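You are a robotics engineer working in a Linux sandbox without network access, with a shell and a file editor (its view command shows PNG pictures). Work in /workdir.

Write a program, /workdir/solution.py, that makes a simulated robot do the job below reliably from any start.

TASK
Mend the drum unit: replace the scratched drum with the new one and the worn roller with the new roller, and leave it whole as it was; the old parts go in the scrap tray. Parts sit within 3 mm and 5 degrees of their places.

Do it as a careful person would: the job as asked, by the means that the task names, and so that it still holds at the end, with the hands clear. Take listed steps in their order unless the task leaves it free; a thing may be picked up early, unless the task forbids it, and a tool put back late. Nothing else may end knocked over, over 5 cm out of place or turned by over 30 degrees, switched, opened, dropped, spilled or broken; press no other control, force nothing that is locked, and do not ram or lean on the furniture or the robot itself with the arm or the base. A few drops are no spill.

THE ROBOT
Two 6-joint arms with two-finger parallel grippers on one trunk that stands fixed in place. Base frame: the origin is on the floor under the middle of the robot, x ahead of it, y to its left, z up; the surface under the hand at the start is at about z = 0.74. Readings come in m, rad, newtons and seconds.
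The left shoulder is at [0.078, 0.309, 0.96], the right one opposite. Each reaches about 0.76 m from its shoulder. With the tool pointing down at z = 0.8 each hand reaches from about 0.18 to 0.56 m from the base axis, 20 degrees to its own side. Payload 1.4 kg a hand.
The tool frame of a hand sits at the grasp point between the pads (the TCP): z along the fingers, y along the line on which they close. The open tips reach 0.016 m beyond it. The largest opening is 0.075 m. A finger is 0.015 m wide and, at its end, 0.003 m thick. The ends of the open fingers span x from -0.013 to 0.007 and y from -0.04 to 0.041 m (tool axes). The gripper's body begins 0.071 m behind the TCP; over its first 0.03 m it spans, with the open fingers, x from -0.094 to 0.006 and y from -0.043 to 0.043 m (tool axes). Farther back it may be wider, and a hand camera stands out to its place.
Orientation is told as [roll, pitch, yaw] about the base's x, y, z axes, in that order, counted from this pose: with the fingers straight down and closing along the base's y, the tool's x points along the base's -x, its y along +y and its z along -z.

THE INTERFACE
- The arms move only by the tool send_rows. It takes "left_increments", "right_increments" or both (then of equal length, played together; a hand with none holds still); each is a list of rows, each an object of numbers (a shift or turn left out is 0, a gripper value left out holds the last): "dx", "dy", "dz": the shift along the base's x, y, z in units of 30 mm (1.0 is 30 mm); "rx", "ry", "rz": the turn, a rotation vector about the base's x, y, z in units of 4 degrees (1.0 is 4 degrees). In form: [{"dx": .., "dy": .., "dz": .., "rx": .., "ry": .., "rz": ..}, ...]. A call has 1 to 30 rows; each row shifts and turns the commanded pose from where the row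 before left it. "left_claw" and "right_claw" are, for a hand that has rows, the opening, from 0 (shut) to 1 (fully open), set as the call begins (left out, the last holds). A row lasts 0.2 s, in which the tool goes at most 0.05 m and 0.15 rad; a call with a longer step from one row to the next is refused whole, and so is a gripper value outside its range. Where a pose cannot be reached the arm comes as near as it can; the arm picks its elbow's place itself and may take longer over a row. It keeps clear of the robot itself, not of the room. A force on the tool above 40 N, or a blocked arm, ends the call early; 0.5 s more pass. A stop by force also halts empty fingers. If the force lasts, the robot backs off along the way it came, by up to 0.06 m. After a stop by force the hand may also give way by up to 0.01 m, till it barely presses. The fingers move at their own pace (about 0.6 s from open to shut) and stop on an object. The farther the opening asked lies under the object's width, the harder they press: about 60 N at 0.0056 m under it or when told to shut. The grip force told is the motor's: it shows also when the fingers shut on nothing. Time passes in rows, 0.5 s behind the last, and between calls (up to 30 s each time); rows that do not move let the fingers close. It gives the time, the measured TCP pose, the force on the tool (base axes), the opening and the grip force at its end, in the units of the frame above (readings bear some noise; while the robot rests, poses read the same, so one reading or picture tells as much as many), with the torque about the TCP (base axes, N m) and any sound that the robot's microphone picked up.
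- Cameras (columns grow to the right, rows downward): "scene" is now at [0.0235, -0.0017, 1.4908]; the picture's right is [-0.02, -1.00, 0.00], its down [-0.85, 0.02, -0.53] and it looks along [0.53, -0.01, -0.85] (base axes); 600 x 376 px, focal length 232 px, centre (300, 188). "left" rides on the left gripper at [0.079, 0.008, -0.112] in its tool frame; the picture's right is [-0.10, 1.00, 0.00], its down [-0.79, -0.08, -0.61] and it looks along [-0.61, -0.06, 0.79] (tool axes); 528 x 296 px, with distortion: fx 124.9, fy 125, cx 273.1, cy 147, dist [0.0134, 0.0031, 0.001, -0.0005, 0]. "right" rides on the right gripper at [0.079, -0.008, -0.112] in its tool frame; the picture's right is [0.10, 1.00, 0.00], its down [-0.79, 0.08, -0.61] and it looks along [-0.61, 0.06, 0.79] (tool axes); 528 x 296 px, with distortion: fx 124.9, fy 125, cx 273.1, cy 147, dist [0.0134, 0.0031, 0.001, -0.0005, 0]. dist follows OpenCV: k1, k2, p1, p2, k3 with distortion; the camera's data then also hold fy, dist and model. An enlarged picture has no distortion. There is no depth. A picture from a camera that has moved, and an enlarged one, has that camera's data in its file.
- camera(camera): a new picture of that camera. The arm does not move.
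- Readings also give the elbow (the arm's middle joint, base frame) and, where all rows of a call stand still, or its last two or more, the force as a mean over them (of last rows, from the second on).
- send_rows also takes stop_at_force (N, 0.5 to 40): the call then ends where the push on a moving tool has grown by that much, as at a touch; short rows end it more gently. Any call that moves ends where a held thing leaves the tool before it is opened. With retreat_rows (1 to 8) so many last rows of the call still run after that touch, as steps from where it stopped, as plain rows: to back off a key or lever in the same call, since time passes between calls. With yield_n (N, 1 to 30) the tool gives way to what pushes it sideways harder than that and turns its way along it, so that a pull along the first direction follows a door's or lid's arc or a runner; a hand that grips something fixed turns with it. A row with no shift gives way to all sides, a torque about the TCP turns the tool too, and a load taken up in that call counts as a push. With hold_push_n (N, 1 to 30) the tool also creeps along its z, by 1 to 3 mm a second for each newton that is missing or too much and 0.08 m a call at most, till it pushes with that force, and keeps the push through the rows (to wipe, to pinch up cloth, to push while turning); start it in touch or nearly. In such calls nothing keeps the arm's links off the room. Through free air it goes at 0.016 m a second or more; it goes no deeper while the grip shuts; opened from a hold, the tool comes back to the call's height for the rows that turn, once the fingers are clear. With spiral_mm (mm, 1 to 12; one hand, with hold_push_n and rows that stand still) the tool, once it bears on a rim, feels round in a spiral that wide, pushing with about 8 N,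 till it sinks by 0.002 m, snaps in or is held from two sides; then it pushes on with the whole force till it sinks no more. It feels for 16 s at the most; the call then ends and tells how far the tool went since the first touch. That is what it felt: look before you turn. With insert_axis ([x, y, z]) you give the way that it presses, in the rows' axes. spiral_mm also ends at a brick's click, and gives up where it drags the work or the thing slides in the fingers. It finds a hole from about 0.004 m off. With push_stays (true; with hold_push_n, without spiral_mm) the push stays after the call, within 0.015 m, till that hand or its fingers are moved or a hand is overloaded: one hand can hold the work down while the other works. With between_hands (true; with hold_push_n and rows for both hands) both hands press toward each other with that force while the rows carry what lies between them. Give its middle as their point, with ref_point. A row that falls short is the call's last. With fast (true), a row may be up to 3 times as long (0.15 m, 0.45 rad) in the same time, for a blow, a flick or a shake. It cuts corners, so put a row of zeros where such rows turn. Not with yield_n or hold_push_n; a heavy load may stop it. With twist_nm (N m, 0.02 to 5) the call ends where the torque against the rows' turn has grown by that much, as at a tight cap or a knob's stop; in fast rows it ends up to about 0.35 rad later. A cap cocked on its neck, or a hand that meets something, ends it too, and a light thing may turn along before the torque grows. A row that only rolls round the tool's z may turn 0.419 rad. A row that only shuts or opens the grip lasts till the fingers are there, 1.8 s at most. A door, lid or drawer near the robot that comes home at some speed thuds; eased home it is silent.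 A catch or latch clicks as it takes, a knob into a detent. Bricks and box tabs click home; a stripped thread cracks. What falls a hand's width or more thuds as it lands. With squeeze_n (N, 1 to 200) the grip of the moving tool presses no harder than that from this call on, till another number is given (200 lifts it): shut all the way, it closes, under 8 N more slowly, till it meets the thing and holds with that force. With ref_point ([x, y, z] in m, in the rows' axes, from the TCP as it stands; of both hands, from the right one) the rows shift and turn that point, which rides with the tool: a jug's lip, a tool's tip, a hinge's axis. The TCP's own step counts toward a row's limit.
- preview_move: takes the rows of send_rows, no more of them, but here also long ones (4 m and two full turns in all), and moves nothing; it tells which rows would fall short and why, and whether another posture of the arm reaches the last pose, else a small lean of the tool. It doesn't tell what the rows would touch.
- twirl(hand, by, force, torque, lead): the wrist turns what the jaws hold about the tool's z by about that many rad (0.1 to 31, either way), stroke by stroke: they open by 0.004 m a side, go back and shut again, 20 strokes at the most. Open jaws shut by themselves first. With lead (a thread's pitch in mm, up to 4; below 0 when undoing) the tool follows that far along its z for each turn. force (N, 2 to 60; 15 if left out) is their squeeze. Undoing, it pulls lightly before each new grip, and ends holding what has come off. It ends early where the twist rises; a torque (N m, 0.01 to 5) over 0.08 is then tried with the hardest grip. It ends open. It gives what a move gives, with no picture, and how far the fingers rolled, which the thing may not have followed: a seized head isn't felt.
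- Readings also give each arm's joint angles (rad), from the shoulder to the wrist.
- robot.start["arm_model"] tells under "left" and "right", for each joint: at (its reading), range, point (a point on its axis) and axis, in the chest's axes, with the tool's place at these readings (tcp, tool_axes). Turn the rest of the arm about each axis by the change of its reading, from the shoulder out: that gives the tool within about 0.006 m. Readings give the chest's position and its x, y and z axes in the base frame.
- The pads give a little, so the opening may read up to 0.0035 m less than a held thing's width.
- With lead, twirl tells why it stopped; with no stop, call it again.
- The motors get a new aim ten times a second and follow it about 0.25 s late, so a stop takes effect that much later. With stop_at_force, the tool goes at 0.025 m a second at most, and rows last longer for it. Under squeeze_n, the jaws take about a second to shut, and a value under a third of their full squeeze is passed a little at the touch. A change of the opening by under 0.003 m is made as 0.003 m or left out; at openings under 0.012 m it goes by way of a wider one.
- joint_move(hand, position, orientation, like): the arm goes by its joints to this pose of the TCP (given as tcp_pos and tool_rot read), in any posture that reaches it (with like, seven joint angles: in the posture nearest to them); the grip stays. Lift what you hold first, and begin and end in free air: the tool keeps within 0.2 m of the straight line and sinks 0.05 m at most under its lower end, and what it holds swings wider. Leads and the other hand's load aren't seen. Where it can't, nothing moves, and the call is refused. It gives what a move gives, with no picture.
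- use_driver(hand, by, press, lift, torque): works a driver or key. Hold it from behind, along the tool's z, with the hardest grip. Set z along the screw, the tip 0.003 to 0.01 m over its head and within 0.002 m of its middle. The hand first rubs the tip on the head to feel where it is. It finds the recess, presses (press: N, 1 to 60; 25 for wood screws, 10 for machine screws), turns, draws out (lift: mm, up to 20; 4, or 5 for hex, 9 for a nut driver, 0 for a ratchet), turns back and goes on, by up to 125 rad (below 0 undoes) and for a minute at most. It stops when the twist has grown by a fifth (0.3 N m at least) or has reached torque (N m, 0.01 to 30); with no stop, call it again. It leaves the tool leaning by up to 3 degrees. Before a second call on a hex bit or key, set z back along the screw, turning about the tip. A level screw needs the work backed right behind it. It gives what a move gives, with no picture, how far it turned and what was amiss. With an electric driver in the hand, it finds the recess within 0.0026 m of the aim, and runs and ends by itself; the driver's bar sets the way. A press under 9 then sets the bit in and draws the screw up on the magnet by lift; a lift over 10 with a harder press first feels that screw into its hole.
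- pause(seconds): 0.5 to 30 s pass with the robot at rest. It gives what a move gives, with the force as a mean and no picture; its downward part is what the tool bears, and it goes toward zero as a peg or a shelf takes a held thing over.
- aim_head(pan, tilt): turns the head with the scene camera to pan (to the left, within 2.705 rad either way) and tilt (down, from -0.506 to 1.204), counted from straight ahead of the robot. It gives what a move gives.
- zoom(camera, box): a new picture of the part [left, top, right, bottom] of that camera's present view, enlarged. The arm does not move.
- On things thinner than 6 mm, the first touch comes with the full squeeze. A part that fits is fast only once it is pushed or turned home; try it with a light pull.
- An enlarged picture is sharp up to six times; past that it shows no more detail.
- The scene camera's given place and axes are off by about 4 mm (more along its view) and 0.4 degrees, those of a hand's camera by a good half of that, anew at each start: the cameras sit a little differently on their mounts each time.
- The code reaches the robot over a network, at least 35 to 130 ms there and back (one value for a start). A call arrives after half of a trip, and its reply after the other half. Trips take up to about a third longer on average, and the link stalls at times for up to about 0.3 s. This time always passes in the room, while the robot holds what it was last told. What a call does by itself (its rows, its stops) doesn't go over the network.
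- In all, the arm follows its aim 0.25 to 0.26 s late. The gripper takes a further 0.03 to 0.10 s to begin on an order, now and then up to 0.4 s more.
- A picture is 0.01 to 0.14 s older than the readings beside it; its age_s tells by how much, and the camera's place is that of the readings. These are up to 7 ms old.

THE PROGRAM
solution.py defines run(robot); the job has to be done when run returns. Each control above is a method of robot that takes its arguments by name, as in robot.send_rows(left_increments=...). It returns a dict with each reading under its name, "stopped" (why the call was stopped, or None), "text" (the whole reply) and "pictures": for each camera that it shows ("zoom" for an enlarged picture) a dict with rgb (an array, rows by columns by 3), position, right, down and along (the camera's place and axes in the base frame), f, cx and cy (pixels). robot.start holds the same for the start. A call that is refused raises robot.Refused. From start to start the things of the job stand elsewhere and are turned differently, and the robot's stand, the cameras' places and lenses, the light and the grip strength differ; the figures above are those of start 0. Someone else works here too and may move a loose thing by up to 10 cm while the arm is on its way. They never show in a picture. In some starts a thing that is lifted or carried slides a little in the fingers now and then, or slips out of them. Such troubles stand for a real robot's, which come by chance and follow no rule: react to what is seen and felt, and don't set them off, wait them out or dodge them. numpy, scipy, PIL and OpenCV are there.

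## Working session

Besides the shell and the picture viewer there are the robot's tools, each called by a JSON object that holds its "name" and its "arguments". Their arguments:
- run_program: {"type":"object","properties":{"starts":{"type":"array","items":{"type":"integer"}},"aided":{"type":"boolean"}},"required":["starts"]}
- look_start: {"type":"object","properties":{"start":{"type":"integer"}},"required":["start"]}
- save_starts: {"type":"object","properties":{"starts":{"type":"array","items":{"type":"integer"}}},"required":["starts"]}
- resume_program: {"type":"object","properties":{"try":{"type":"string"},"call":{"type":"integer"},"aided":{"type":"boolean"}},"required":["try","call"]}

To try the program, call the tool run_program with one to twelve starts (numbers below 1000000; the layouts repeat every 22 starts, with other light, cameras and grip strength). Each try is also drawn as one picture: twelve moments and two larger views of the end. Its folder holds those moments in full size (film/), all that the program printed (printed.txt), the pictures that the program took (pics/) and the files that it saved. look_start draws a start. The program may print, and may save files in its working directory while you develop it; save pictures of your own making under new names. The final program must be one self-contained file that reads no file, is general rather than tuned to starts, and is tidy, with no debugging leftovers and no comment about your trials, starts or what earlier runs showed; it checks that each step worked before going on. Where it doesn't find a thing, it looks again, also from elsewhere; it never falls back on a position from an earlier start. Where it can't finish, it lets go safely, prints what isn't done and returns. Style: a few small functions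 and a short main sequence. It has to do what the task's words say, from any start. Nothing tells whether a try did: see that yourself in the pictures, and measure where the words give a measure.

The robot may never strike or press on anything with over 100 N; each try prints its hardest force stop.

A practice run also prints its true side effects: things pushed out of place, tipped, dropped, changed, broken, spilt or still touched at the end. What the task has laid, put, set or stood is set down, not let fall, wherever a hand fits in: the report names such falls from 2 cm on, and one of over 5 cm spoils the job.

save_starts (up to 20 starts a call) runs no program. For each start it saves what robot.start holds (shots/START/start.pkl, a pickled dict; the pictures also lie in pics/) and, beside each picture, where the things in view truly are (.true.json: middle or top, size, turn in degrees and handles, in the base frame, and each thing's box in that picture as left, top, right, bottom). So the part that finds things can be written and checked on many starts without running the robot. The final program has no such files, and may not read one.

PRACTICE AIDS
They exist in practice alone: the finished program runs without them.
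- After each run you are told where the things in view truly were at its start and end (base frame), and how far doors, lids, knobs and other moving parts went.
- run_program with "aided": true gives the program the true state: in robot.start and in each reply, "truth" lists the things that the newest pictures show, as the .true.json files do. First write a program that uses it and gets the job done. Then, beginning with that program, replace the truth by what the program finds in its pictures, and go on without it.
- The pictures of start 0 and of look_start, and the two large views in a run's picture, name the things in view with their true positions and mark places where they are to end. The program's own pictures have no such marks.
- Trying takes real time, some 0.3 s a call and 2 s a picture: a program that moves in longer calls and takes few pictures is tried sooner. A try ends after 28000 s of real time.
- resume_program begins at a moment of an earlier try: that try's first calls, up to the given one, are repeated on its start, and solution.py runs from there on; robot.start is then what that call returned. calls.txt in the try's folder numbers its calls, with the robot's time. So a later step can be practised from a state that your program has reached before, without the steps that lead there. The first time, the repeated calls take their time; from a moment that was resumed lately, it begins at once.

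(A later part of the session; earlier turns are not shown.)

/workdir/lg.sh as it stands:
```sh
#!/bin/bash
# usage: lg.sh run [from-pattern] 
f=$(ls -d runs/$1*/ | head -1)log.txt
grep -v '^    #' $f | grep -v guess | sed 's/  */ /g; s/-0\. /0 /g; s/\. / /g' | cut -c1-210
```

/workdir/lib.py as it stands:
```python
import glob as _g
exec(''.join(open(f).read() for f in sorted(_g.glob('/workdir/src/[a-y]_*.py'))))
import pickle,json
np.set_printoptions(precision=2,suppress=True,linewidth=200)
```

```bash
cd /workdir; ./lg.sh 036_start21 | awk '/^bring new roller/{p=1} p' | head -90
```

```text
bring new roller #313
 f294 #314 v1 H84 | H[0 0 0 0 0 0] | at [492.5 21.9 740 -63.2] H-true[4.8 7 0 -0.2]
 f295 #315 v1 H84 | H[0 0 0 0 0 0] | at [492.5 21.9 740 -63.2] H-true[4.8 7 0 -0.2]
 f296 #316 v1 nr89 | nr[0.1 0.1 0.2 0 0 0] | at [522.8 238.2 761.6 175.9] nr-true[4.8 6.2 3.6 -0.1]
take left new roller #317
 f297 #320 v1 nr74 | nr[0 4.5 0.1 0 0.2 0.3] hand[0 -0.3 0 0 -0.2 0] | at [523.2 242.7 761.7 -3.9] nr-true[5.2 10.7 3.7 0.1]
 f298 #324 v2 nr74 | nr[-0.6 -0.5 -2.1 0 0.1 -0.5] hand[-0.1 0 -0.3 0 -0.1 0] | at [522.5 242.3 759.6 -4.3] nr-true[4.5 10.3 1.6 -0.3]
 grip [-38.6 0 12 0 -10 0 ] 12
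 f299 #337 v1 H81 | H[0 0 0 0 0 0] | at [492.5 21.9 740 -63.2] H-true[4.7 7 0 -0.2]
 f300 #337 v2 H86 nr76 | hand[0.5 0.8 1.8 0.3 1 -0.3] H[0 0.1 0 0 0 0] nr[0.2 -0.8 0.1 0 -0.4 -0.1] | at [492.6 21.9 740 -63.2] H-true[4.8 7 0 -0.2] nr-true[4 6.5 0.8 -0.1]
line_up left new roller #337
 f301 #343 v1 H84 | H[0.1 0 0 0 0 0] | at [492.6 21.9 740 -63.3] H-true[4.8 7 0 -0.3]
 f302 #344 v3 H88 nr85 | hand[-0.2 -0.7 1.1 0.1 0.1 0.1] H[0 0 0 0 0 0] nr[0 0.4 0.2 -0.3 -0.4 -0.1] | at [492.6 21.9 740 -63.2] H-true[4.8 7 0 -0.2] nr-true[4.5 6.2 0.9 -0.5]
 misfit [0.1 0.7 2.5] [ 0.1 -0.2 -1.6 -0.5 -0.4 -0.3]
sink left new roller #344
 f303 #347 v1 H78 | H[0 0.1 0 0 0 0] | at [492.7 21.9 740 -63.2] H-true[4.9 7 0 -0.2]
 f304 #347 v2 H80 nr86 | hand[0.5 1.8 -1.1 0 0.1 -0.3] H[0 0 0 0 0 0] nr[0.4 0.1 -0.8 -0.1 -0.4 -0.1] | at [492.7 21.9 740 -63.2] H-true[4.9 7 0 -0.2] nr-true[4.9 6.4 -0.5 -0.2]
 misfit [0.9 2 1.4] [ 0.9 2 1 -0.1 -0.2 0 ]
sink left new roller #347
 f305 #350 v1 H87 | H[-0.2 0.2 0 0 0 0] | at [492.7 22.2 740 -63.2] H-true[4.9 6.3 0 -0.2]
 f306 #350 v2 H82 nr77 | hand[0.3 -0.3 -0.1 -0.2 -0.5 0.2] H[0 0 0 0 0 0] nr[0 0.5 -0.6 -0.2 0.4 0.2] | at [492.7 22.2 740 -63.2] H-true[4.9 6.3 0 -0.2] nr-true[5.6 6.9 0.1 -0.2]
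 misfit [0.3 0.1 1.9] [-0.3 0 1.1 0 -0.4 0.1]
release left #350
 f307 #355 v1 H82 nr83 | H[0.1 0 0 0 0 0] | at [492.7 22.1 740 -63.2] H-true[4.9 6.2 0 -0.2]
 f308 #356 v1 H85 nr85 | H[0 0 0 0 0 0] | at [492.7 22.1 740 -63.2] H-true[4.9 6.2 0 -0.2]
 f309 #357 v1 nr80 | nr[0.1 0.2 -0.4 0 1.3 0.7] | at [475.9 13.6 765.6 -62.5] nr-true[5.9 6.6 -0.4 0.5]
 misfit [0.1 1.7 2.9] [ 0.1 0.2 -0.4 0 1.3 0.7]
 search new roller None #358 [[476, 14, -63], [531, 241, 177], [491, 243, 3], [502, 4, 111], [523, -50, 108], [531, 241, 177], [502, 10, 117], [533, -15, 144], [497, 55, 90], [500, 16, 117], [597, -256, 3], [53
 truth [('new roller', [0.47, 0.007, 0.766], -63.0, 0)]
 s010 new roller [476 14 -63.] ev 83 m 0.58 askew [449.9 10.4 809.2 0 10.6 -57.1] h 43 err [-20.1 3.4 43.2 5.9] 8s
 s011 new roller [531 241 177.] ev 12 m 0.32 askew [ 509.2 219.6 768.6 0 -11.6 -179.8] h 0 err [ 39.2 212.6 2.6 -26.8] 7s
 s012 new roller [491 243 3.] ev 7 m 0.38 askew [483.5 213 774.1 0 6.4 -1.5] h 16 err [ 13.5 206 8.1 -28.5] 7s
 s013 new roller [502 4 111.] ev 78 m 0.52 askew [450.4 10.4 808.5 0 -10.7 123 ] h 42 err [-19.6 3.4 42.5 6 ] 13s
 s014 new roller [523 -50 108.] ev 34 m 0.35 askew [491.4 -41.8 785.4 0 4.7 114.1] h 30 err [ 21.4 -48.8 19.4 -2.9] 10s
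 s015 new roller [531 241 177.] ev 13 m 0.34 askew [ 508.9 219.6 769.1 0 -11.8 -179.7] h 0 err [ 38.9 212.6 3.1 -26.7] 9s
 s016 new roller [502 10 117.] ev 87 m 0.62 askew [450.1 10.4 809 0 -10.5 122.8] h 43 err [-19.9 3.4 43 5.8] 8s
 s017 new roller [533 -15 144.] ev 8 m 0.36 askew [503.6 16.9 797.9 0 -12.5 132.1] h 27 err [33.6 9.9 31.9 15.1] 11s
 s018 new roller [497 55 90.] ev 7 m 0.32 askew [463 28.9 812.2 0 3.7 103.3] h 59 err [ -7 21.9 46.2 -13.7] 10s
 s019 new roller [500 16 117.] ev 79 m 0.52 askew [450 10.4 809 0 -10.4 122.8] h 43 err [-20 3.4 43 5.8] 9s
 s020 new roller [ 597 -256 3.] ev 31 m 0.39 [ 604.9 -274.2 746 0 0 -0.3] h 0 err [ 134.9 -281.2 -20 -27.3] 11s
 s021 new roller [ 539 -255 0.] ev -0 m 0.00 [ 547.4 -227 746 0 0 -2 ] h 0 err [ 77.4 -234 -20 -29 ] 13s
 s022 new roller [ 541 -195 0.] ev -0 m 0.03 [ 563.8 -180 746 0 0 0.1] h 0 err [ 93.8 -187 -20 -26.9] 13s
 f726 #372 v1 nr54 | nr[-0.5 -0.6 -1 0 0 0] | at [450.7 10.5 807.9 122.8] nr-true[-19.3 3.5 41.9 5.8]
 f727 #372 v1 nr59 | nr[-0.4 -0.4 -0.7 0 0 0] | at [450.6 10.4 808.2 122.8] nr-true[-19.4 3.4 42.2 5.8]
 f728 #372 v1 nr54 | nr[-0.5 -0.6 -1 0 0 0] | at [450.7 10.5 807.9 122.8] nr-true[-19.3 3.5 41.9 5.8]
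look_round new roller #372
 f729 #376 v1 H78 | H[0 0 0 0 0 0] | at [492.7 22.1 740 -63.2] H-true[5 6.2 0 -0.2]
 f730 #376 v2 H85 | hand[2.3 -2.2 -0.8 -0.4 -0.4 0.4] H[0 0 0 0 0 0] | at [492.7 22.1 740 -63.2] H-true[5 6.2 0 -0.2]
 search new roller left #377 [[477, 11, 123], [503, 17, 117], [483, 59, 114], [503, -149, 0], [527, -84, 135]]
 truth [('new roller', [0.47, 0.007, 0.766], -63.0, 0)]
 s023 new roller [477 11 123.] ev 44 m 0.62 askew [469 9.9 800.5 -0.3 -7.3 122 ] h 40 err [-1 2.9 34.5 5 ] 20s
 s024 new roller [503 17 117.] ev 58 m 0.61 askew [463.8 5 810.2 -0.1 -6 121.4] h 53 err [-6.2 -2 44.2 4.4] 7s
 s025 new roller [483 59 114.] ev 39 m 0.44 askew [452.4 27.7 810.1 0 2.4 115.1] h 59 err [-17.6 20.7 44.1 -1.9] 6s
 s026 new roller [ 503 -149 0.] ev 31 m 0.52 [ 521.4 -174.8 758.2 0 0 -0.1] h 12 err [ 51.4 -181.8 -7.8 -27.1] 8s
 s027 new roller [527 -84 135.] ev 18 m 0.28 askew [497.7 -57.2 807.2 0 -11.4 125.2] h 39 err [ 27.7 -64.2 41.2 8.2] 6s
 f891 #383 v1 nr49 | nr[0.1 -0.6 -1.1 0 0.1 -0.3] | at [464.2 5.5 809.1 121] nr-true[-5.8 -1.5 43.1 4]
 f892 #383 v1 nr55 | nr[0 -0.3 -0.8 0 0.1 -0.3] | at [464.1 5.2 809.5 121.1] nr-true[-5.9 -1.8 43.5 4.1]
 f893 #383 v1 nr49 | nr[0.1 -0.6 -1.1 0 0.1 -0.3] | at [464.2 5.5 809.1 121] nr-true[-5.8 -1.5 43.1 4]
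 f894 #384 v1 nr49 | nr[0 2.2 3.3 0 0 0.2] | at [467.3 8.4 803.7 122.2] nr-true[-2.7 1.4 37.7 5.2]
 f895 #384 v1 nr49 | nr[0 2.4 3.4 0 0 0.1] | at [467.2 8.3 803.8 122.2] nr-true[-2.8 1.3 37.8 5.2]
 f896 #384 v1 nr49 | nr[0 2.2 3.3 0 0 0.2] | at [467.3 8.4 803.7 122.2] nr-true[-2.7 1.4 37.7 5.2]
 f897 #390 v1 H80 | H[-0.1 0 0 0 0 0] | at [492.7 22.2 740 -63.2] H-true[4.9 6.3 0 -0.2]
 f898 #390 v2 H74 | hand[-2.5 -0.6 -1.3 0.9 -0.5 0] H[0 0 0 0 0 0] | at [492.7 22.2 740 -63.2] H-true[4.9 6.3 0 -0.2]
 search new roller left #391 [[477, 11, 123], [503, -7, 114], [464, 536, 3], [554, -6, 105], [478, 41, 123]]
 truth [('new roller', [0.47, 0.007, 0.766], -63.0, 0)]
 s028 new roller [477 11 123.] ev 78 m 0.51 askew [459.6 14.3 786.5 0 -0.1 116.7] h 40 err [-10.4 7.3 20.5 -0.3] 21s
 s029 new roller [503 -7 114.] ev 82 m 0.41 askew [476.7 8.6 772.8 0 -6 117.1] h 15 err [6.7 1.6 6.8 0.1] 10s
 s030 new roller [464 536 3.] ev 7 m 0.17 askew [477.1 500.7 773.3 0 9.3 15.2] h 9 err [ 7.1 493.7 7.3 -11.8] 8s
 s031 new roller [554 -6 105.] ev 20 m 0.42 askew [529 0.3 799.9 0 -3.1 117.8] h 48 err [59 -6.7 33.9 0.8] 11s
 s032 new roller [478 41 123.] ev 84 m 0.61 askew [456.8 20.2 799.2 0 -10.8 116.5] h 32 err [-13.2 13.2 33.2 -0.5] 10s
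 f1059 #397 v1 nr65 | nr[0.6 0 1.5 0 0 0] | at [456.7 20.5 800.8 116.5] nr-true[-13.3 13.5 34.8 -0.5]
 f1060 #397 v1 nr40 | nr[1 0.1 4 0 0.2 0] | at [449.1 35.5 803.3 116.5] nr-true[-20.9 28.5 37.3 -0.5]
 f1061 #397 v1 nr39 | nr[1.2 0 4.5 0 0.2 0] | at [449.1 35.5 803.8 116.5] nr-true[-20.9 28.5 37.8 -0.5]
 f1062 #400 v1 nr36 | nr[-1.3 -1.5 -0.9 0 -0.1 0] | at [458.5 20.1 799.7 116.5] nr-true[-11.5 13.1 33.7 -0.5]
 f1063 #400 v1 nr35 | nr[1.2 1.1 1.7 0.1 0.1 0.5] | at [451.5 15.6 802.6 123] nr-true[-18.5 8.6 36.6 6]
 f1064 #400 v1 nr50 | nr[-0.5 -1.9 -3.5 0.1 -0.1 0.6] | at [454.4 16.6 797.2 123.1] nr-true[-15.6 9.6 31.2 6.1]
take right new roller #401
 f1065 #404 v1 nr20 | nr[-1.5 0.8 -0.1 0.3 -2.4 1] hand[-0.1 -0.1 -0.1 0 0 0] | at [454.5 15 796.7 124.6] nr-true[-15.5 8 30.7 7.6]
 f1066 #404 v1 nr39 | nr[-0.4 -0.2 -1.2 0 -1.2 -0.2] hand[-0.1 0 -0.3 0 0 0] | at [476.4 4 796 123.2] nr-true[6.4 -3 30 6.2]
 f1067 #404 v1 nr37 | nr[-0.3 0 -0.9 0 -1 -0.1] hand[-0.1 0 -0.2 0 0 0] | at [476.2 4 796.3 123.2] nr-true[6.2 -3 30.3 6.2]
PRINT new roller: the new roller is not where it was
 f1068 #407 v1 H83 | H[0 0 0 0 0 0] | at [492.7 22.2 740 -63.2] H-true[4.9 6.3 0 -0.2]
 f1069 #408 v1 H82 | H[0 0 0 0 0 0] | at [492.7 22.1 740 -63.2] H-true[4.9 6.3 0 -0.2]
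 f1070 #409 v1 nr50 | nr[-0.7 -0.6 -1.7 0 0 0] | at [455.4 16.7 795.5 123.2] nr-true[-14.6 9.7 29.5 6.2]
 f1071 #409 v1 nr30 | nr[0.7 0.7 1.1 0 0.1 0] | at [454.9 14.3 798.3 123.1] nr-true[-15.1 7.3 32.3 6.1]
 f1072 #409 v1 nr42 | nr[-1.5 -2 -6.1 0 -0.2 0.1] | at [458.6 15.6 791.4 123.2] nr-true[-11.4 8.6 25.4 6.2]
take left new roller #410
 f1073 #413 v1 nr33 | nr[1.3 0.3 -1.6 0 0.7 0] hand[0 0 -0.5 0 0 0] | at [456.2 16.1 793.7 -56.8] nr-true[-13.8 9.1 27.7 6.2]
 f1074 #413 v1 nr26 | nr[-3.3 -2.1 6.1 0 2.3 -0.1] hand[0 0.1 1.7 0 0 0] | at [460.4 16 802.2 -63] nr-true[-9.6 9 36.2 0]
 f1075 #413 v1 nr44 | nr[-3.4 -2 6.1 0 2.1 -0.1] hand[0 0.1 1.7 0 0 0] | at [460.3 16.1 802.1 -63] nr-true[-9.7 9.1 36.1 0]
```

```bash
cd /workdir && for r in 034_start9 035_start16 036_start17 036_start18 036_start19 036_start20 036_start21 036_start10 036_start11 036_start13; do echo $r; ./lg.sh $r | grep -A1 -E '^ f[0-9]+ #[0-9]+ v1 (nr|wr|od|nd|c|G)[0-9]+ \|' | grep -B1 -E '^ misfit' | grep -v '^--' | paste - - | sed -E 's/ f[0-9]+ //; s/\| at \[[^]]*\]//; s/v1 //; s/\] \[.*$/]/' | awk '{printf "%s; ", $2 " " $(NF-2) $(NF-1) "," $NF}' | sed 's/misfit//g'; echo; done
```

```text
034_start9
G98 [0.20.4,0.7]; c88 [0.10,0.1]; c85 [0.10.1,0.1]; od92 [0.10.3,0.8]; wr92 [00.6,0.9]; nr92 [0.40.9,1.9]; nd93 [0.40.5,0.9]; c86 [0.10.1,0.1]; c88 [0.30.1,0.1]; G98 [0.20.3,0.7]; c86 [0.10.1,0.1]; c88 [0.30.1,0.1]; 
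035_start16
G97 [0.10.5,0.8]; c85 [0.10.2,0.1]; c83 [0.10.1,0.1]; od80 [0.30.7,1.8]; wr91 [00.5,0.5]; nr91 [0.30.9,1.6]; nd95 [0.31.1,2.2]; c83 [0.30.2,0.1]; c85 [0.20.2,0.1]; G97 [00.6,0.9]; c83 [0.10.1,0.1]; c85 [00.1,0.1]; 
036_start17
G96 [0.10.2,0.2]; G97 [0.10.2,0.2]; c78 [00.2,0.1]; c89 [0.20.1,0.1]; od90 [0.40.3,0.4]; wr72 [0.20.4,0.9]; nr73 [0.10.4,0.8]; nd85 [0.20.2,0.3]; c83 [0.10.1,0.1]; c79 [0.10.2,0.1]; G95 [0.10.3,0.1]; c89 [0.10,0.1]; c79 [0.20.2,0.1]; 
036_start18
G96 [0.30.5,0.9]; c88 [0.20,0.1]; c87 [00,0.]; od75 [0.30.5,0.5]; wr63 [00.2,0.1]; nr73 [0.40.7,0.7]; nd86 [0.50.6,0.3]; c87 0.10,]; c90 [0.50.4,0.4]; c90 [0.30.1,0.1]; G96 [0.20.4,0.7]; c87 0.10,]; c90 [0.20.1,0.1]; 
036_start19
G96 [0.10.3,0.5]; c86 [0.10.2,0.1]; c83 [0.20,0.2]; od89 [0.30.2,0.1]; wr48 [00.2,0.5]; nr65 [0.40.5,0.6]; nd88 [0.10.1,0.2]; c90 [0.20,0.1]; c86 [0.10.2,0.1]; G95 [0.10.2,0.4]; c89 [0.10,0.1]; c86 [0.10.1,0.1]; 
036_start20
G97 [0.10.5,0.5]; c82 [00.1,0.1]; c84 [00.1,0.1]; od91 [0.10.5,0.4]; wr74 [0.10.3,0.3]; nr72 [0.40.9,0.7]; nd94 [0.50.4,0.4]; c84 [0.10.1,0.1]; c82 [0.10.2,0.1]; c82 [00.1,0.1]; G97 [0.10.5,0.5]; c84 0.10,]; c82 [00,0.]; 
036_start21
G93 [0.20.4,0.7]; c85 [0.20.2,0.1]; c81 [0.10.2,0.1]; od82 [0.10.5,0.1]; wr86 [0.40.9,1.2]; nr80 [0.11.7,2.9]; nr81 1.73,]; 
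036_start10
G95 [0.20.3,0.7]; c89 [0.30,0.2]; c87 [0.20.1,0.1]; od66 [0.50,0.4]; wr65 [0.20.4,0.8]; nr82 [0.80.5,1.2]; nd87 [0.40.2,0.4]; c87 0.10,]; c90 0.10,]; G95 [0.20.3,0.7]; c88 0.20,]; c90 0.10,]; 
036_start11
G96 [0.10.2,0.9]; c88 0.10,]; c91 [0.30,0.3]; od91 [0.40.1,0.3]; wr46 [00.3,0.4]; nr41 [0.20.1,0.6]; nd82 [0.10,0.1]; c90 [0.10.1,0.1]; c88 [0.20.1,0.1]; G96 0.21,]; c86 [0.10.1,0.2]; c88 0.20,]; 
036_start13
G97 [0.10.3,0.3]; c84 [0.10.1,0.1]; c87 [0.10.2,0.1]; od78 [00.5,0.2]; wr76 [00.3,0.4]; nr73 [01,1.]; nd79 [0.60.5,0.1]; c87 [0.10.2,0.1]; c84 [0.10.4,0.2]; c84 [0.10.1,0.1]; G97 [0.10.4,0.3]; c88 [0.10,0.1]; c84 [0.10.1,0.1]; 
```

```bash
cd /workdir && ./lg.sh 036_start19 | awk '/slipped out/{p=1} p' | head -64 | cut -c1-170
```

```text
PRINT new roller: the new roller slipped out
 f295 #312 v1 H95 | H[0 0 0 0 0 0] | at [413.7 21.4 740 -131.5] H-true[3.9 -2.7 0 -0.5]
 f296 #313 v1 H93 | H[0 0 0 0 0 0] | at [413.7 21.5 740 -131.5] H-true[3.9 -2.7 0 -0.5]
 f297 #314 v1 nr1 | nr[0 0.1 0.1 0 0 0.1] | at [399.6 34 766.1 -131.4] nr-true[-95.4 -185 8.1 44.6]
 search new roller None #315 [[510, 215, 4], [614, 226, 3], [556, 221, 6], [378, 211, 3], [451, 204, 174], [452, 16, 45], [423, 40, 57], [401, 1, 24], [454, 67, 78], [589
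 truth [('new roller', [0.495, 0.219, 0.758], 4.0, 0)]
 s009 new roller [510 215 4.] ev 113 m 0.91 [499.5 216.2 758 0 0 4 ] h 12 err [ 4.5 -2.8 0 0 ] 13s
 f330 #317 v1 nr91 | nr[0.2 0.1 -0.3 0 0 0.1] | at [499.8 216.3 757.7 4] nr-true[4.8 -2.7 -0.3 0]
look_round new roller #317
 f331 #321 v1 H90 | H[0 -0.1 0 0 0 0] | at [413.7 21.5 740 -131.5] H-true[3.9 -2.6 0 -0.5]
 f332 #321 v2 H93 | hand[1.8 -0.7 -1.9 0.1 -0.2 -0.2] H[0 0 0 0 0 0] | at [413.7 21.5 740 -131.5] H-true[3.9 -2.6 0 -0.5]
 search new roller left #322 [[507, 220, 4], [506, 220, 3], [443, 42, 45], [620, -154, 177], [815, -30, 111]]
 truth [('new roller', [0.495, 0.219, 0.758], 4.0, 0)]
 s010 new roller [507 220 4.] ev 115 m 0.92 [498.4 216.3 760.6 0 0 4.2] h 15 err [ 3.4 -2.7 2.6 0.2] 27s
 f365 #324 v1 nr92 | nr[0 0 0.4 0 -0.1 0] | at [498.4 216.2 761 4.3] nr-true[3.4 -2.8 3 0.3]
 f366 #327 v1 nr91 | nr[0.6 -0.3 -2.4 0 0.1 -0.2] | at [499 216 758.7 4] nr-true[4 -3 0.7 0]
take left new roller #328
 f367 #331 v1 nr83 | nr[-2.2 -0.7 3.3 0 0.2 0.1] hand[-0.1 0 0.5 0 -0.2 0] | at [497 215.2 762 4.1] nr-true[2 -3.8 4 0.1]
 f368 #334 v2 nr89 | nr[-0.9 -0.9 -3.5 0 0.2 -0.2] hand[-0.1 0.1 -0.5 0 -0.2 0] | at [496.1 214.2 758.5 3.9] nr-true[1.1 -4.8 0.5 -0.1]
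 grip [-38.6 0 12 0 -10 0 ] 12
PRINT new roller: the new roller slipped out
 f369 #344 v1 H93 | H[0.1 0.1 0 0 0 0] | at [413.7 21.5 740 -131.5] H-true[3.9 -2.7 0 -0.5]
 f370 #345 v1 H93 | H[0 0 0 0 0 0] | at [413.7 21.5 740 -131.5] H-true[3.9 -2.7 0 -0.5]
 f371 #346 v1 nr1 | nr[0.1 -0.2 -0.1 0 0 0.2] | at [399.3 34.1 765.9 -131.2] nr-true[-86.7 -184.9 7.9 44.8]
 search new roller None #347 [[496, 214, 4], [349, 547, 63], [407, 536, 123], [325, 514, 48], [410, 213, 3], [452, 16, 45], [423, 40, 57], [401, 1, 24], [454, 67, 78], [5
 truth [('new roller', [0.486, 0.219, 0.758], 4.0, 0)]
 s011 new roller [496 214 4.] ev 113 m 0.91 [490.6 215.8 758.4 0 0 3.4] h 12 err [ 4.6 -3.2 0.4 -0.6] 10s
 f404 #349 v1 nr91 | nr[0.4 0.1 -0.5 0 0 0] | at [491 216 757.9 3.4] nr-true[5 -3 -0.1 -0.6]
look_round new roller #349
 f405 #353 v1 H90 | H[-0.1 -0.1 0 0 0 0] | at [413.7 21.5 740 -131.5] H-true[3.9 -2.6 0 -0.5]
 f406 #353 v2 H87 | hand[-0.2 3.6 0.8 0.4 0.4 0] H[0 0 0 0 0 0] | at [413.7 21.5 740 -131.5] H-true[3.9 -2.6 0 -0.5]
 search new roller left #354 [[499, 219, 3], [416, 8, 48], [498, 220, 3], [524, -317, 177], [417, -219, 93]]
 truth [('new roller', [0.486, 0.219, 0.758], 4.0, 0)]
 s012 new roller [499 219 3.] ev 103 m 0.90 [490.7 218.2 759.2 0 0 3.4] h 13 err [ 4.7 -0.8 1.2 -0.6] 31s
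 f439 #356 v1 nr90 | nr[0 0.1 0.1 0 0.1 0] | at [490.7 218.3 759.3 3.4] nr-true[4.7 -0.7 1.3 -0.6]
 f440 #359 v1 nr91 | nr[-0.5 -2.6 -0.5 0 0 0] | at [490.3 215.7 758.8 3.4] nr-true[4.3 -3.3 0.8 -0.6]
take right new roller #360
 f441 #363 v1 nr48 | nr[-0.1 6.6 -0.7 0 1.1 2] hand[0 -0.5 0.1 0.1 0 0.1] | at [489.9 221.7 761.5 5.7] nr-true[3.9 2.7 3.5 1.7]
 f442 #363 v1 nr78 | nr[-0.5 -1 -0.4 0 0.2 0.1] hand[-0.1 0.1 -0.1 0 -0.1 0] | at [495 223.7 758 3.6] nr-true[9 4.7 0 -0.4]
 f443 #366 v2 nr88 | nr[-1.1 0.8 2 0 -0.6 -0.3] hand[0.1 -0.1 0.3 0.1 0.3 0.2] | at [493.9 223.3 760.1 3.1] nr-true[7.9 4.3 2.1 -0.9]
 grip [-42.2 0 12.6 0 -25 0 ] 12
 f444 #382 v1 H91 | H[0.1 -0.1 0 0 0 0] | at [413.5 21.5 740 -131.5] H-true[3.7 -2.7 0 -0.5]
 f445 #382 v2 H93 nr57 | hand[3.5 -1.9 -0.1 0.2 0.3 0] H[0 0 0 0 0 0] nr[-0.3 1.3 0.9 0.1 0.5 -0.1] | at [413.5 21.5 740 -131.5] H-true[3.7 -2.7 0 -0.5] nr-true[5.1 -1.4 
line_up right new roller #382
 f446 #388 v1 H90 | H[0 0 0 0 0 0] | at [413.6 21.5 740 -131.5] H-true[3.8 -2.7 0 -0.5]
 f447 #389 v3 H94 nr90 | hand[0.3 -0.1 -0.1 -0.3 0 0.1] H[-0.1 0 0 0 0 0] nr[-1.5 0.3 2.1 0 0.1 0.2] | at [413.6 21.6 740 -131.5] H-true[3.8 -2.6 0 -0.5] nr-true[4 -2.6 1
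 misfit [1.4 1.3 1.7] [-1.4 0.6 1.5 0.3 0.1 0.4]
 f448 #393 v1 H91 | H[0.1 0 0 0 0 0] | at [413.5 21.5 740 -131.5] H-true[3.7 -2.7 0 -0.5]
 f449 #394 v3 H92 nr87 | hand[-0.2 -0.1 0.3 0.2 -0.1 -0.1] H[-0.2 0 0 0 0 0] nr[-0.1 -0.2 0.2 0.1 0.1 0] | at [413.7 21.6 740 -131.5] H-true[3.8 -2.6 0 -0.5] nr-true[3.9 
 misfit [0.2 1 0.3] [-0.2 -0.8 0.3 -0.3 0 -0.1]
sink right new roller #394
 f450 #397 v1 H91 | H[0.2 0 0 0 0 0] | at [413.5 21.4 740 -131.5] H-true[3.7 -2.7 0 -0.5]
 f451 #397 v2 H89 nr77 | hand[0 0.2 -0.5 0 0.1 -0.2] H[-0.1 0 0 0 0 0] nr[0.1 -0.1 0.1 0 -0.1 0] | at [413.5 21.5 740 -131.5] H-true[3.7 -2.7 0 -0.5] nr-true[3.3 -2.7 1.1
 misfit [1.2 0.2 0.7] [-1.2 0.2 0.6 -0.1 0 0 ]
sink right new roller #397
 f452 #400 v1 H90 | H[0.1 0 0 0 0 0] | at [413.5 21.4 740 -131.5] H-true[3.7 -2.7 0 -0.5]
 f453 #400 v2 H88 nr71 | hand[-0.1 0.4 0 0 -0.2 0] H[0 0 0 0 0 0] nr[0.4 -0.1 -1.2 0.1 0.1 -0.2] | at [413.5 21.5 740 -131.5] H-true[3.7 -2.7 0 -0.5] nr-true[4 -2.2 0.1 -
 misfit [1 0.5 0.3] [ 1 -0.1 0.1 -0.1 -0.1 -0.2]
release right #400
 f454 #405 v1 H89 nr75 | H[-0.2 0.1 0 0 0 0] | at [413.7 21.5 740 -131.5] H-true[3.9 -2.7 0 -0.5]
 f455 #406 v1 H89 nr78 | H[0 0 0 0 0 0] | at [413.7 21.5 740 -131.5] H-true[3.9 -2.7 0 -0.5]
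 f456 #407 v1 nr65 | nr[-0.4 -0.1 0 0 -0.3 -0.2] | at [399.6 34.4 766 -131.7] nr-true[3.6 -2.6 0 -0.7]
 misfit [0.4 0.5 0.6] [-0.4 -0.1 0 0 -0.3 -0.2]
bring new drum #407
```

```bash
cd /workdir && cat refit.py; ./lg.sh 036_start11 | grep -B12 -A3 'held up' | cut -c1-200 | head -60
```

```text
from lib import *
import sys
def load(f):
    d=pickle.load(open(f,'rb')); B=[]
    known={'housing':HOUSING,'scrap tray':TRAY,'guard':GUARD,'clip':CLIP,'scratched drum':DRUM,'new drum':DRUM,'worn roller':WORN_ROLLER,'new roller':NEW_ROLLER}
    for b in d['bodies']:
        x=Body(known.get(b['name']) or [Solid(*s) for s in b['solids']],b['local']); x.name=b['name']; B.append(x)
    for x,b in zip(B,d['bodies']): x.parent=None if b['parent'] is None else B[b['parent']]
    V=[View(dict(rgb=cv2.imdecode(v['rgb'],1),f=v['focal'],cx=v['centre'][0]+.5,cy=v['centre'][1]+.5),B[v['camera']]) for v in d['views']]
    return V,[B[i] for i in d['subjects']],[B[i] for i in d['others']],{B[k]:v for k,v in d['doubts'].items()},d['reaches']
def xyz(T): return np.r_[T[:3,3],Rotation.from_matrix(T[:3,:3]).as_euler('xyz',degrees=True)].round(1)
def draw(view,subjects,others,scale=1,gamma=0.6,dots=True):
    im=cv2.resize((255*(view.rgb/255.)**gamma).astype(np.uint8),None,fx=scale,fy=scale,interpolation=cv2.INTER_CUBIC)
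    P,N,C,_=outline(view,subjects,others)
    if dots and len(P):
        sc=view.focal/np.median(P[:,2]); o,st=find_edges(view,view.pixels(P),N,C,max(3,round(1.5*sc)))
        for q,a,b in zip(view.pixels(P),o,st): cv2.circle(im,tuple(((q+0.5)*scale*16-8).astype(int)),int(8*scale**.7),(255,0,255) if b<=3 else (0,255,255) if abs(a)<max(1.5,0.7*sc) else (255,255,0) if a>0 else (0,0,255),-1,cv2.LINE_8,4)
    return im[...,::-1].copy()
if __name__=='__main__':
    V,S,O,D,R=load(sys.argv[1]); sc=float(sys.argv[2]) if len(sys.argv)>2 else 1
    pre=[draw(v,S,O,sc) for v in V]; before={b:b.local for b in D}
    M=fit(V,S,O,D); print([(s.name,round(float(M[s]),2)) for s in S],[(b.name,xyz(inv(before[b])@b.local)) for b in D],xyz(S[0].pose))
    import tile; tile.tile(([*pre] if sc==1 else [])+[draw(v,S,O,sc) for v in V],'v/a.png',len(V) if sc==1 else 1)
hold_down left #96
 f055 #101 v1 H93 c0 c84 od78 wr0 | H[-0.1 0 0 0 0 0] | at [400.2 158.2 740 -136.5] H-true[-3.6 -4 0 0.5]
 f056 #101 v2 H96 c0 c89 od90 wr0 | hand[-0.7 -0.3 -1.2 -0.3 -0.1 -0.3] H[0 0 0 0 0 0] | at [400.2 158.2 740 -136.5] H-true[-3.6 -4 0 0.5]
 f057 #104 v1 H93 c0 c84 od72 wr0 | H[0 0 0 0 0 0] | at [400.2 158.2 740 -136.5] H-true[-3.6 -4 0 0.5]
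 f058 #105 v3 H84 c0 c88 od74 wr13 | hand[0.4 1.1 -0.6 0.9 0.6 0.5] H[0 0 0 0 0 0] | at [400.2 158.2 740 -136.5] H-true[-3.6 -4 0 0.5]
take right clip #110
 f059 #114 v1 H89 c0 c84 od67 wr0 | H[0 0.1 0 0 0 0] | at [400.3 158.2 740 -136.5] H-true[-3.5 -4 0 0.5]
 f060 #114 v2 H95 c0 c93 od74 wr0 | hand[-0.7 3.3 2.7 0.3 0.1 0.4] H[0 0.1 0 0 0 0] | at [400.3 158.1 740 -136.5] H-true[-3.5 -4.1 0 0.5]
 f061 #118 v1 H90 c0 c60 od0 wr0 | H[0 0 0 0 0 0] | at [400.3 158.1 740 -136.6] H-true[-3.5 -4 0 0.4]
 f062 #119 v3 H87 c0 c93 od0 wr0 | hand[-0.3 -1.7 0.6 0.1 0.2 0.1] H[0 0 0 0 0 0] | at [400.3 158.1 740 -136.6] H-true[-3.5 -4 0 0.4]
 grip [ 2.2 0 13.9 0 -15 180 ] 24.2
set_down right clip #129
PRINT clip: the arm was held up
 f063 #137 v1 H78 c39 od82 wr0 | H[0.7 -0.3 0 0 0 0] | at [399.6 157.9 740 -136.5] H-true[-4.3 -3.3 0 0.5]
 f064 #138 v1 H77 c39 od83 wr0 | H[0 0 0 0 0 0] | at [399.6 157.9 740 -136.5] H-true[-4.3 -3.3 0 0.5]
set_down right clip #139
PRINT clip: the arm was held up
 f065 #146 v1 H75 c39 od83 wr0 | H[0 0 0 0 0 0] | at [399.6 157.9 740 -136.5] H-true[-4.2 -3.3 0 0.5]
 f066 #147 v1 H77 c39 od83 wr0 | H[0 0 0 0 0 0] | at [399.6 157.9 740 -136.5] H-true[-4.2 -3.3 0 0.5]
set_down right clip #148
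PRINT clip: the arm was held up
 f067 #155 v1 H74 c39 od84 wr0 | H[0 0 0 0 0 0] | at [399.6 157.9 740 -136.6] H-true[-4.2 -3.3 0 0.4]
 f068 #156 v1 H75 c39 od84 wr0 | H[0 0 0 0 0 0] | at [399.6 157.9 740 -136.6] H-true[-4.2 -3.3 0 0.4]
set_down right clip #157
PRINT clip: the arm was held up
 f069 #164 v1 H91 c39 od86 wr0 | H[0 0.2 0 0 0 0] | at [399.7 157.7 740 -136.6] H-true[-4.1 -3.5 0 0.4]
 f070 #165 v1 H90 c39 od86 wr0 | H[0 0 0 0 0 0] | at [399.7 157.7 740 -136.6] H-true[-4.1 -3.5 0 0.4]
set_down right clip #166
```

```bash
cd /workdir && awk '/^take right clip #110/{p=1} p' runs/036_start11/log.txt | grep -E '^    #|PRINT|set_down' | cut -c1-330 | sed -n '9,32p;48,66p'
```

```text
    #124 r t 180.1 p [301.3  79.7 845. ] [  0.5 -12.4  42.7] F [-2.9 -5.5 -0.9] g 23.5 18 ['heard: pop']
    #125 r t 180.8 p [301.4  79.9 845.5] [  0.5 -12.5  42.7] F [-0.1  0.5  0.2] g 22.8 58 
    #126 l t 182.4 p [434.9 154.5 789.7] [ 8.4  8.  86.3] F [-1.  -0.2  1.6] g 0.0 45 
    #127 l t 184.2 p [435.  155.9 855.2] [ 8.4  7.6 86.3] F [-1.2 -0.1 -0.6] g 0.0 45 
    #128 l t 186.1 p [416.5 206.2 885.9] [ 4.3  8.  71.4] F [ 1.2 -0.9 -1.4] g 0.0 45 ['left hand out of reach, approached as far as the arm can: row 7 (row 7: the arm would meet the other arm; short by 0.007 m and 0.035 rad)']
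    #129 l t 186.9 p [416.6 206.2 885.8] [ 4.3  8.  71.4] F [-0.1 -0.4 -1.3] g 0.0 45 ['left hand out of reach, approached as far as the arm can: row 1 (row 1: the arm would meet the other arm; short by 0.009 m and 0.035 rad)']
set_down right clip #129
    #130 r t 187.6 p [301.5  79.6 862.5] [  0.5 -12.4  42.8] F [ 1.  -0.4 -2. ] g 22.8 58 
    #131 r t 188.4 p [308.2  76.9 863.3] [  0.4 -12.6  42.7] F [-2.8 -1.7  0.2] g 22.8 58 ['right hand out of reach, approached as far as the arm can: row 1 (row 1: the arm would meet the other arm; short by 0.018 m and 0.0 rad)']
PRINT clip: the arm was held up
    #132 l t 189.2 p [416.7 206.5 886.4] [ 4.3  8.  71.4] F [-0.4 -1.4 -1.4] g 0.0 45 
    #133 l t 189.9 p [416.8 206.5 886.4] [ 4.3  8.  71.4] F [-0.1 -0.3 -0.6] g 0.0 45 ['left hand out of reach, approached as far as the arm can: row 1 (row 1: the arm would meet the other arm; short by 0.01 m and 0.035 rad)']
    #134 l t 190.7 p [416.9 206.5 886.6] [ 4.3  8.  71.4] F [ 0.3 -0.5 -1. ] g 0.0 45 ['left hand out of reach, approached as far as the arm can: row 1 (row 1: the arm would meet the other arm; short by 0.008 m and 0.035 rad)']
    #135 r t 191.4 p [308.7  77.  864.4] [  0.4 -12.6  42.7] F [ 0.   2.1 -0.9] g 22.8 58 
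    #136 r t 192.2 p [309.7  76.3 864.6] [  0.4 -12.5  42.7] F [-0.8 -1.4 -1.1] g 22.8 58 ['right hand out of reach, approached as far as the arm can: row 1 (row 1: the arm would meet the other arm; short by 0.028 m and 0.035 rad)']
set_down right clip #139
    #140 r t 194.1 p [309.8  76.4 864.7] [  0.4 -12.6  42.7] F [-0.9 -1.  -0.6] g 22.8 59 ['right hand out of reach, approached as far as the arm can: row 1 (row 1: the arm would meet the other arm; short by 0.015 m and 0.0 rad)']
PRINT clip: the arm was held up
    #141 l t 194.9 p [417.  206.8 887.1] [ 4.3  8.  71.4] F [-1.5  0.1 -0.7] g 0.0 45 
    #142 l t 195.7 p [417.1 206.8 887.2] [ 4.3  8.  71.4] F [-0.7 -0.5 -0.5] g 0.0 45 ['left hand out of reach, approached as far as the arm can: row 1 (row 1: the arm would meet the other arm; short by 0.01 m and 0.035 rad)']
    #143 l t 196.4 p [417.1 206.8 887.2] [ 4.2  8.  71.4] F [-1.5  1.1 -1.3] g 0.0 45 ['left hand out of reach, approached as far as the arm can: row 1 (row 1: the arm would meet the other arm; short by 0.008 m and 0.035 rad)']
    #144 r t 197.2 p [309.1  75.8 864.8] [  0.4 -12.5  42.7] F [ 0.4  0.1 -1. ] g 22.8 59 
    #145 r t 197.9 p [309.9  75.7 865.8] [  0.4 -12.5  42.7] F [ 0.9  2.8 -0.7] g 22.8 59 ['right hand out of reach, approached as far as the arm can: row 1 (row 1: the arm would meet the other arm; short by 0.028 m and 0.035 rad)']
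set_down right clip #148
set_down right clip #166
    #167 r t 219.2 p [433.3  -1.8 864. ] [  1.8 -12.3  42.5] F [-1.7 -2.2  0.9] g 22.8 58 
    #168 r t 220.1 p [434.9  -0.6 817.5] [  1.6 -12.8  42.2] F [-0.7 -0.2  1.7] g 22.8 59 
    #170 r t 221.6 p [434.5  -3.8 779.1] [  2.2 -12.7  42.8] F [0.2 1.5 1.2] g 22.8 59 
    #171 r t 222.8 p [434.8  -4.  776.1] [  2.2 -12.5  42.8] F [-2.  -0.8  0.1] g 22.8 59 
    #172 r t 224.0 p [434.4  -4.4 773.7] [  2.2 -12.6  42.8] F [-1.7 -0.2  0.8] g 22.8 58 
    #173 r t 225.1 p [434.4  -3.9 771.5] [  2.2 -12.6  42.9] F [ 0.4  0.3 -0.1] g 22.8 59 
    #174 r t 226.2 p [434.2  -4.  770.2] [  2.2 -12.6  42.9] F [-0.4 -0.2  1.3] g 22.8 59 
    #175 r t 227.4 p [434.2  -4.2 768.7] [  2.2 -12.6  42.8] F [ 0.  -0.4  2.2] g 22.8 59 
    #176 r t 228.6 p [434.3  -4.3 768.2] [  2.3 -12.5  42.8] F [-2.8 -1.8  3.9] g 22.8 58 
    #177 r t 229.7 p [434.2  -4.1 767.5] [  2.3 -12.4  42.8] F [-3.1 -2.6  7.4] g 22.8 59 
    #178 r t 230.5 p [434.5  -4.4 767.9] [  2.3 -12.5  42.8] F [0.4 0.5 5.6] g 22.8 59 
    #179 r t 231.4 p [434.1  -4.6 765.1] [  2.3 -12.1  42.8] F [1.7 0.3 0.5] g 34.0 0 
    #180 r t 233.0 p [434.8  -3.6 798.2] [  2.3 -12.4  42.9] F [ 3.   3.  -1.8] g 34.0 0 
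    #181 l t 233.7 p [417.  206.7 888. ] [ 4.3  8.  71.4] F [-0.6  0.  -0.6] g 0.0 45 
    #182 l t 240.3 p [256.2 414.  977.2] [ 0.6  0.7 -0.4] F [3.3 1.2 2.1] g 0.0 45 
    #183 l t 241.1 p [250.7 419.  979.1] [ 1.   0.6 -2.7] F [-1.4 -1.6 -0.5] g 0.0 46 
    #184 r t 242.8 p [435.   -4.1 863.4] [  2.3 -12.4  42.9] F [ 0.1 -0.7 -1.8] g 34.0 0 
    #185 r t 247.2 p [ 258.7 -408.5  985.3] [ 1.6  1.6 -0.8] F [ 3.3 -0.6  1.4] g 34.0 0 
```

```bash
cd /workdir && grep -B22 -A3 'PRINT guard' runs/036_start17/log.txt | cut -c1-230; echo; grep -B8 -A6 -i 'force' runs/036_start13/log.txt | cut -c1-260
```

```text
  f021 #37 v1 H91 G96 c87 c83 od75 wr0 | H[0 0 0 0 0 0] | at [383.7 -7 740 -140.1] H-true[-2.2 2.8 0 -0.1]
  f022 #37 v2 H95 G97 c93 c86 od71 wr0 | hand[2.8 -1 -4.6 -0.4 -0.2 1.6] H[0 0 0 0 0 0] | at [383.7 -7 740 -140.1] H-true[-2.2 2.8 0 -0.1]
    #38 r t 59.0 p [ 314.6 -113.3  822.5] [ 36.1  -0.7 -48.9] F [-0.1 -0.4  1.7] g 0.0 41 
    #39 r t 60.0 p [ 315.9 -113.3  819.9] [ 35.6  -1.  -48.5] F [-1.5 -0.8  1.4] g 0.0 41 
  f023 #41 v1 H91 G96 c87 c83 od74 wr0 | H[0 0 0 0 0 0] | at [383.7 -7 740 -140.1] H-true[-2.2 2.8 0 -0.1]
  f024 #42 v3 H93 G97 c87 c91 od73 wr0 | hand[-0.4 0.4 -0.1 0.1 -0.1 0] H[0 0 0 0 0 0] | at [383.7 -7 740 -140.1] H-true[-2.2 2.8 0 -0.1]
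    #43 r t 64.4 p [ 315.5 -114.8  790.2] [ 35.6  -1.1 -48.5] F [-2.3  0.1  3.5] g 0.0 40 
    #44 r t 65.5 p [ 316.7 -113.7  790.1] [ 35.6  -0.6 -48.6] F [-2.  -0.6  0.6] g 0.0 41 
    #45 r t 66.5 p [ 314.8 -113.2  789. ] [ 35.5  -0.4 -48.5] F [2.  0.5 0.7] g 0.0 41 
    #46 r t 67.6 p [ 314.5 -113.3  789. ] [ 35.8  -0.6 -48.5] F [ 0.9 -0.2  0.6] g 0.0 40 
    #47 r t 68.6 p [ 315.3 -113.   789.5] [ 35.5  -0.9 -48.5] F [-0.4 -0.2 -1.4] g 0.0 41 
    #48 r t 69.7 p [ 314.3 -112.7  787. ] [ 35.5  -0.9 -48.4] F [ 0.  -0.6  1.3] g 0.0 41 
    #49 r t 70.9 p [ 315.2 -112.1  784.4] [ 35.9  -0.9 -48.4] F [0.3 0.  1.9] g 0.0 41 
    #50 r t 72.2 p [ 315.9 -111.6  784.5] [ 36.2  -0.9 -48.4] F [0.2 0.2 3.6] g 0.0 41 
    #51 r t 73.5 p [ 317.7 -110.9  783.9] [ 36.8  -0.7 -48.3] F [-2.1 -1.2  3.3] g 0.0 41 
    #52 r t 74.7 p [ 318.2 -109.8  784. ] [ 37.4  -0.6 -48.4] F [-1.   0.3  4.7] g 0.0 40 
    #53 r t 77.5 p [ 314.8 -112.2  781.6] [ 36.6  -0.5 -48.8] F [-1.2 -0.8 11.9] g 0.0 40 
    #54 r t 79.0 p [ 314.3 -113.   780.8] [ 36.8  -0.3 -49. ] F [-1.5 -1.3 14.6] g 0.0 41 ["right hand out of reach, approached as far as the arm can: row 4 (row 4: the arm would meet the robot's body; short by 0.003 m and 0.017 r
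    #55 r t 79.8 p [ 314.3 -112.9  780.8] [ 36.8  -0.3 -49. ] F [-2.2 -0.4 13.8] g 0.0 40 ["right hand out of reach, approached as far as the arm can: row 1 (row 1: the arm would meet the robot's body; short by 0.004 m and 0.017 r
    #56 r t 80.7 p [ 314.3 -112.9  780.8] [ 36.8  -0.3 -49. ] F [-1.8  0.4 13.4] g 0.0 40 ["right hand out of reach, approached as far as the arm can: row 1 (row 1: the arm would meet the robot's body; short by 0.004 m and 0.017 r
    #57 r t 81.5 p [ 314.3 -112.9  780.8] [ 36.8  -0.3 -49. ] F [-0.9 -0.4 13.1] g 0.0 41 ["right hand out of reach, approached as far as the arm can: row 1 (row 1: the arm would meet the robot's body; short by 0.004 m and 0.017 r
    #58 r t 82.4 p [ 314.3 -112.9  780.8] [ 36.8  -0.3 -49. ] F [-1.  -0.2 13.4] g 0.0 41 ["right hand out of reach, approached as far as the arm can: row 1 (row 1: the arm would meet the robot's body; short by 0.004 m and 0.017 r
PRINT guard: the finger found no hold on the housing
    #59 r t 88.0 p [393.7 -54.4 814.1] [ 58.1   1.1 -48.9] F [ 0.9 -1.2  0.2] g 0.0 41 
    #60 r t 89.6 p [393.6 -53.5 857.9] [ 58.4   1.1 -48.8] F [-0.8  0.5 -1.9] g 0.0 41 
    #61 r t 96.3 p [ 313.1 -390.2  935. ] [ 0.8 -8.2 -7.2] F [ 1.5  0.1 -0.8] g 0.0 41 

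    #558 r t 841.1 p [349.6 -88.8 843.9] [ 1.2 -8.7 66.4] F [-1.4  0.2  1.6] g 0.0 39 
  f1076 #560 v1 H75 c88 c73 nd63 nr7 | H[0 0.1 0 0 0 0.1] | at [424 20.9 740 -116.1] H-true[6.2 -2.2 0 -0.1]
  f1077 #561 v3 H86 c88 c96 nd63 nr7 | hand[-1.1 -0.1 0.2 -0.1 -0.1 -0.1] H[0 0 0 0 0 0] | at [424 20.9 740 -116.1] H-true[6.2 -2.2 0 -0.1]
    #562 r t 843.5 p [349.6 -89.1 833.5] [ 0.7 -8.6 66.6] F [ 3.5  1.9 -0.3] g 0.0 39 
    #563 r t 844.5 p [349.6 -90.6 831.9] [ 0.8 -8.5 66.5] F [3.5 2.4 5. ] g 0.0 39 
    #564 r t 845.8 p [347.9 -92.9 829.5] [ 0.9 -7.7 66.5] F [ 0.8  1.6 15.7] g 0.0 39 
    #565 r t 847.2 p [345.9 -93.2 828. ] [ 1.  -7.5 66.7] F [ 0.  -0.4 24.5] g 0.0 39 
    #566 r t 848.5 p [343.3 -94.5 823.3] [ 1.1 -7.2 66.7] F [ 0.4 -0.2 29.1] g 0.0 39 
    #567 r t 849.7 p [344.2 -97.5 828.3] [ 0.1 -6.9 66.7] F [-1.4 -2.2 13.8] g 1.0 5 ['stops so far: 1, the hardest at 45 N', 'stopped in row 3 (right hand): the force on the tool passed its limit at 45 N (the readings are from after the stop); the commanded p
    #568 r t 850.6 p [344.9 -95.7 829.3] [ 0.9 -6.5 66.4] F [-1.6 -4.1  8.2] g 0.7 4 ['stops so far: 1, the hardest at 45 N']
    #569 r t 851.8 p [348.1 -86.7 857. ] [ 1.6 -9.1 66.5] F [ 1.   0.9 -1.8] g 0.0 0 ['stops so far: 1, the hardest at 45 N']
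    #570 r t 856.1 p [ 244.5 -411.1  981.8] [0.6 2.2 2.4] F [-1.5  1.4 -1.2] g 0.0 0 ['stops so far: 1, the hardest at 45 N']
  f1078 #571 v1 H79 c83 c79 nd68 nr1 | H[-0.1 -0.1 0 0 0 -0.1] | at [423.9 21 740 -116.2] H-true[6.1 -2.1 0 -0.2]
  f1079 #572 v1 H79 c80 c79 nd63 nr3 | H[0 0 0 0 0 0] | at [423.9 21 740 -116.2] H-true[6.1 -2.1 0 -0.2]
  f1080 #573 v1 c84 | c[0 0.4 0.2 0 0 0.1] | at [350.7 -85.6 807.3 -116.1] c-true[5.7 -2.6 -0.8 -0.1]
```

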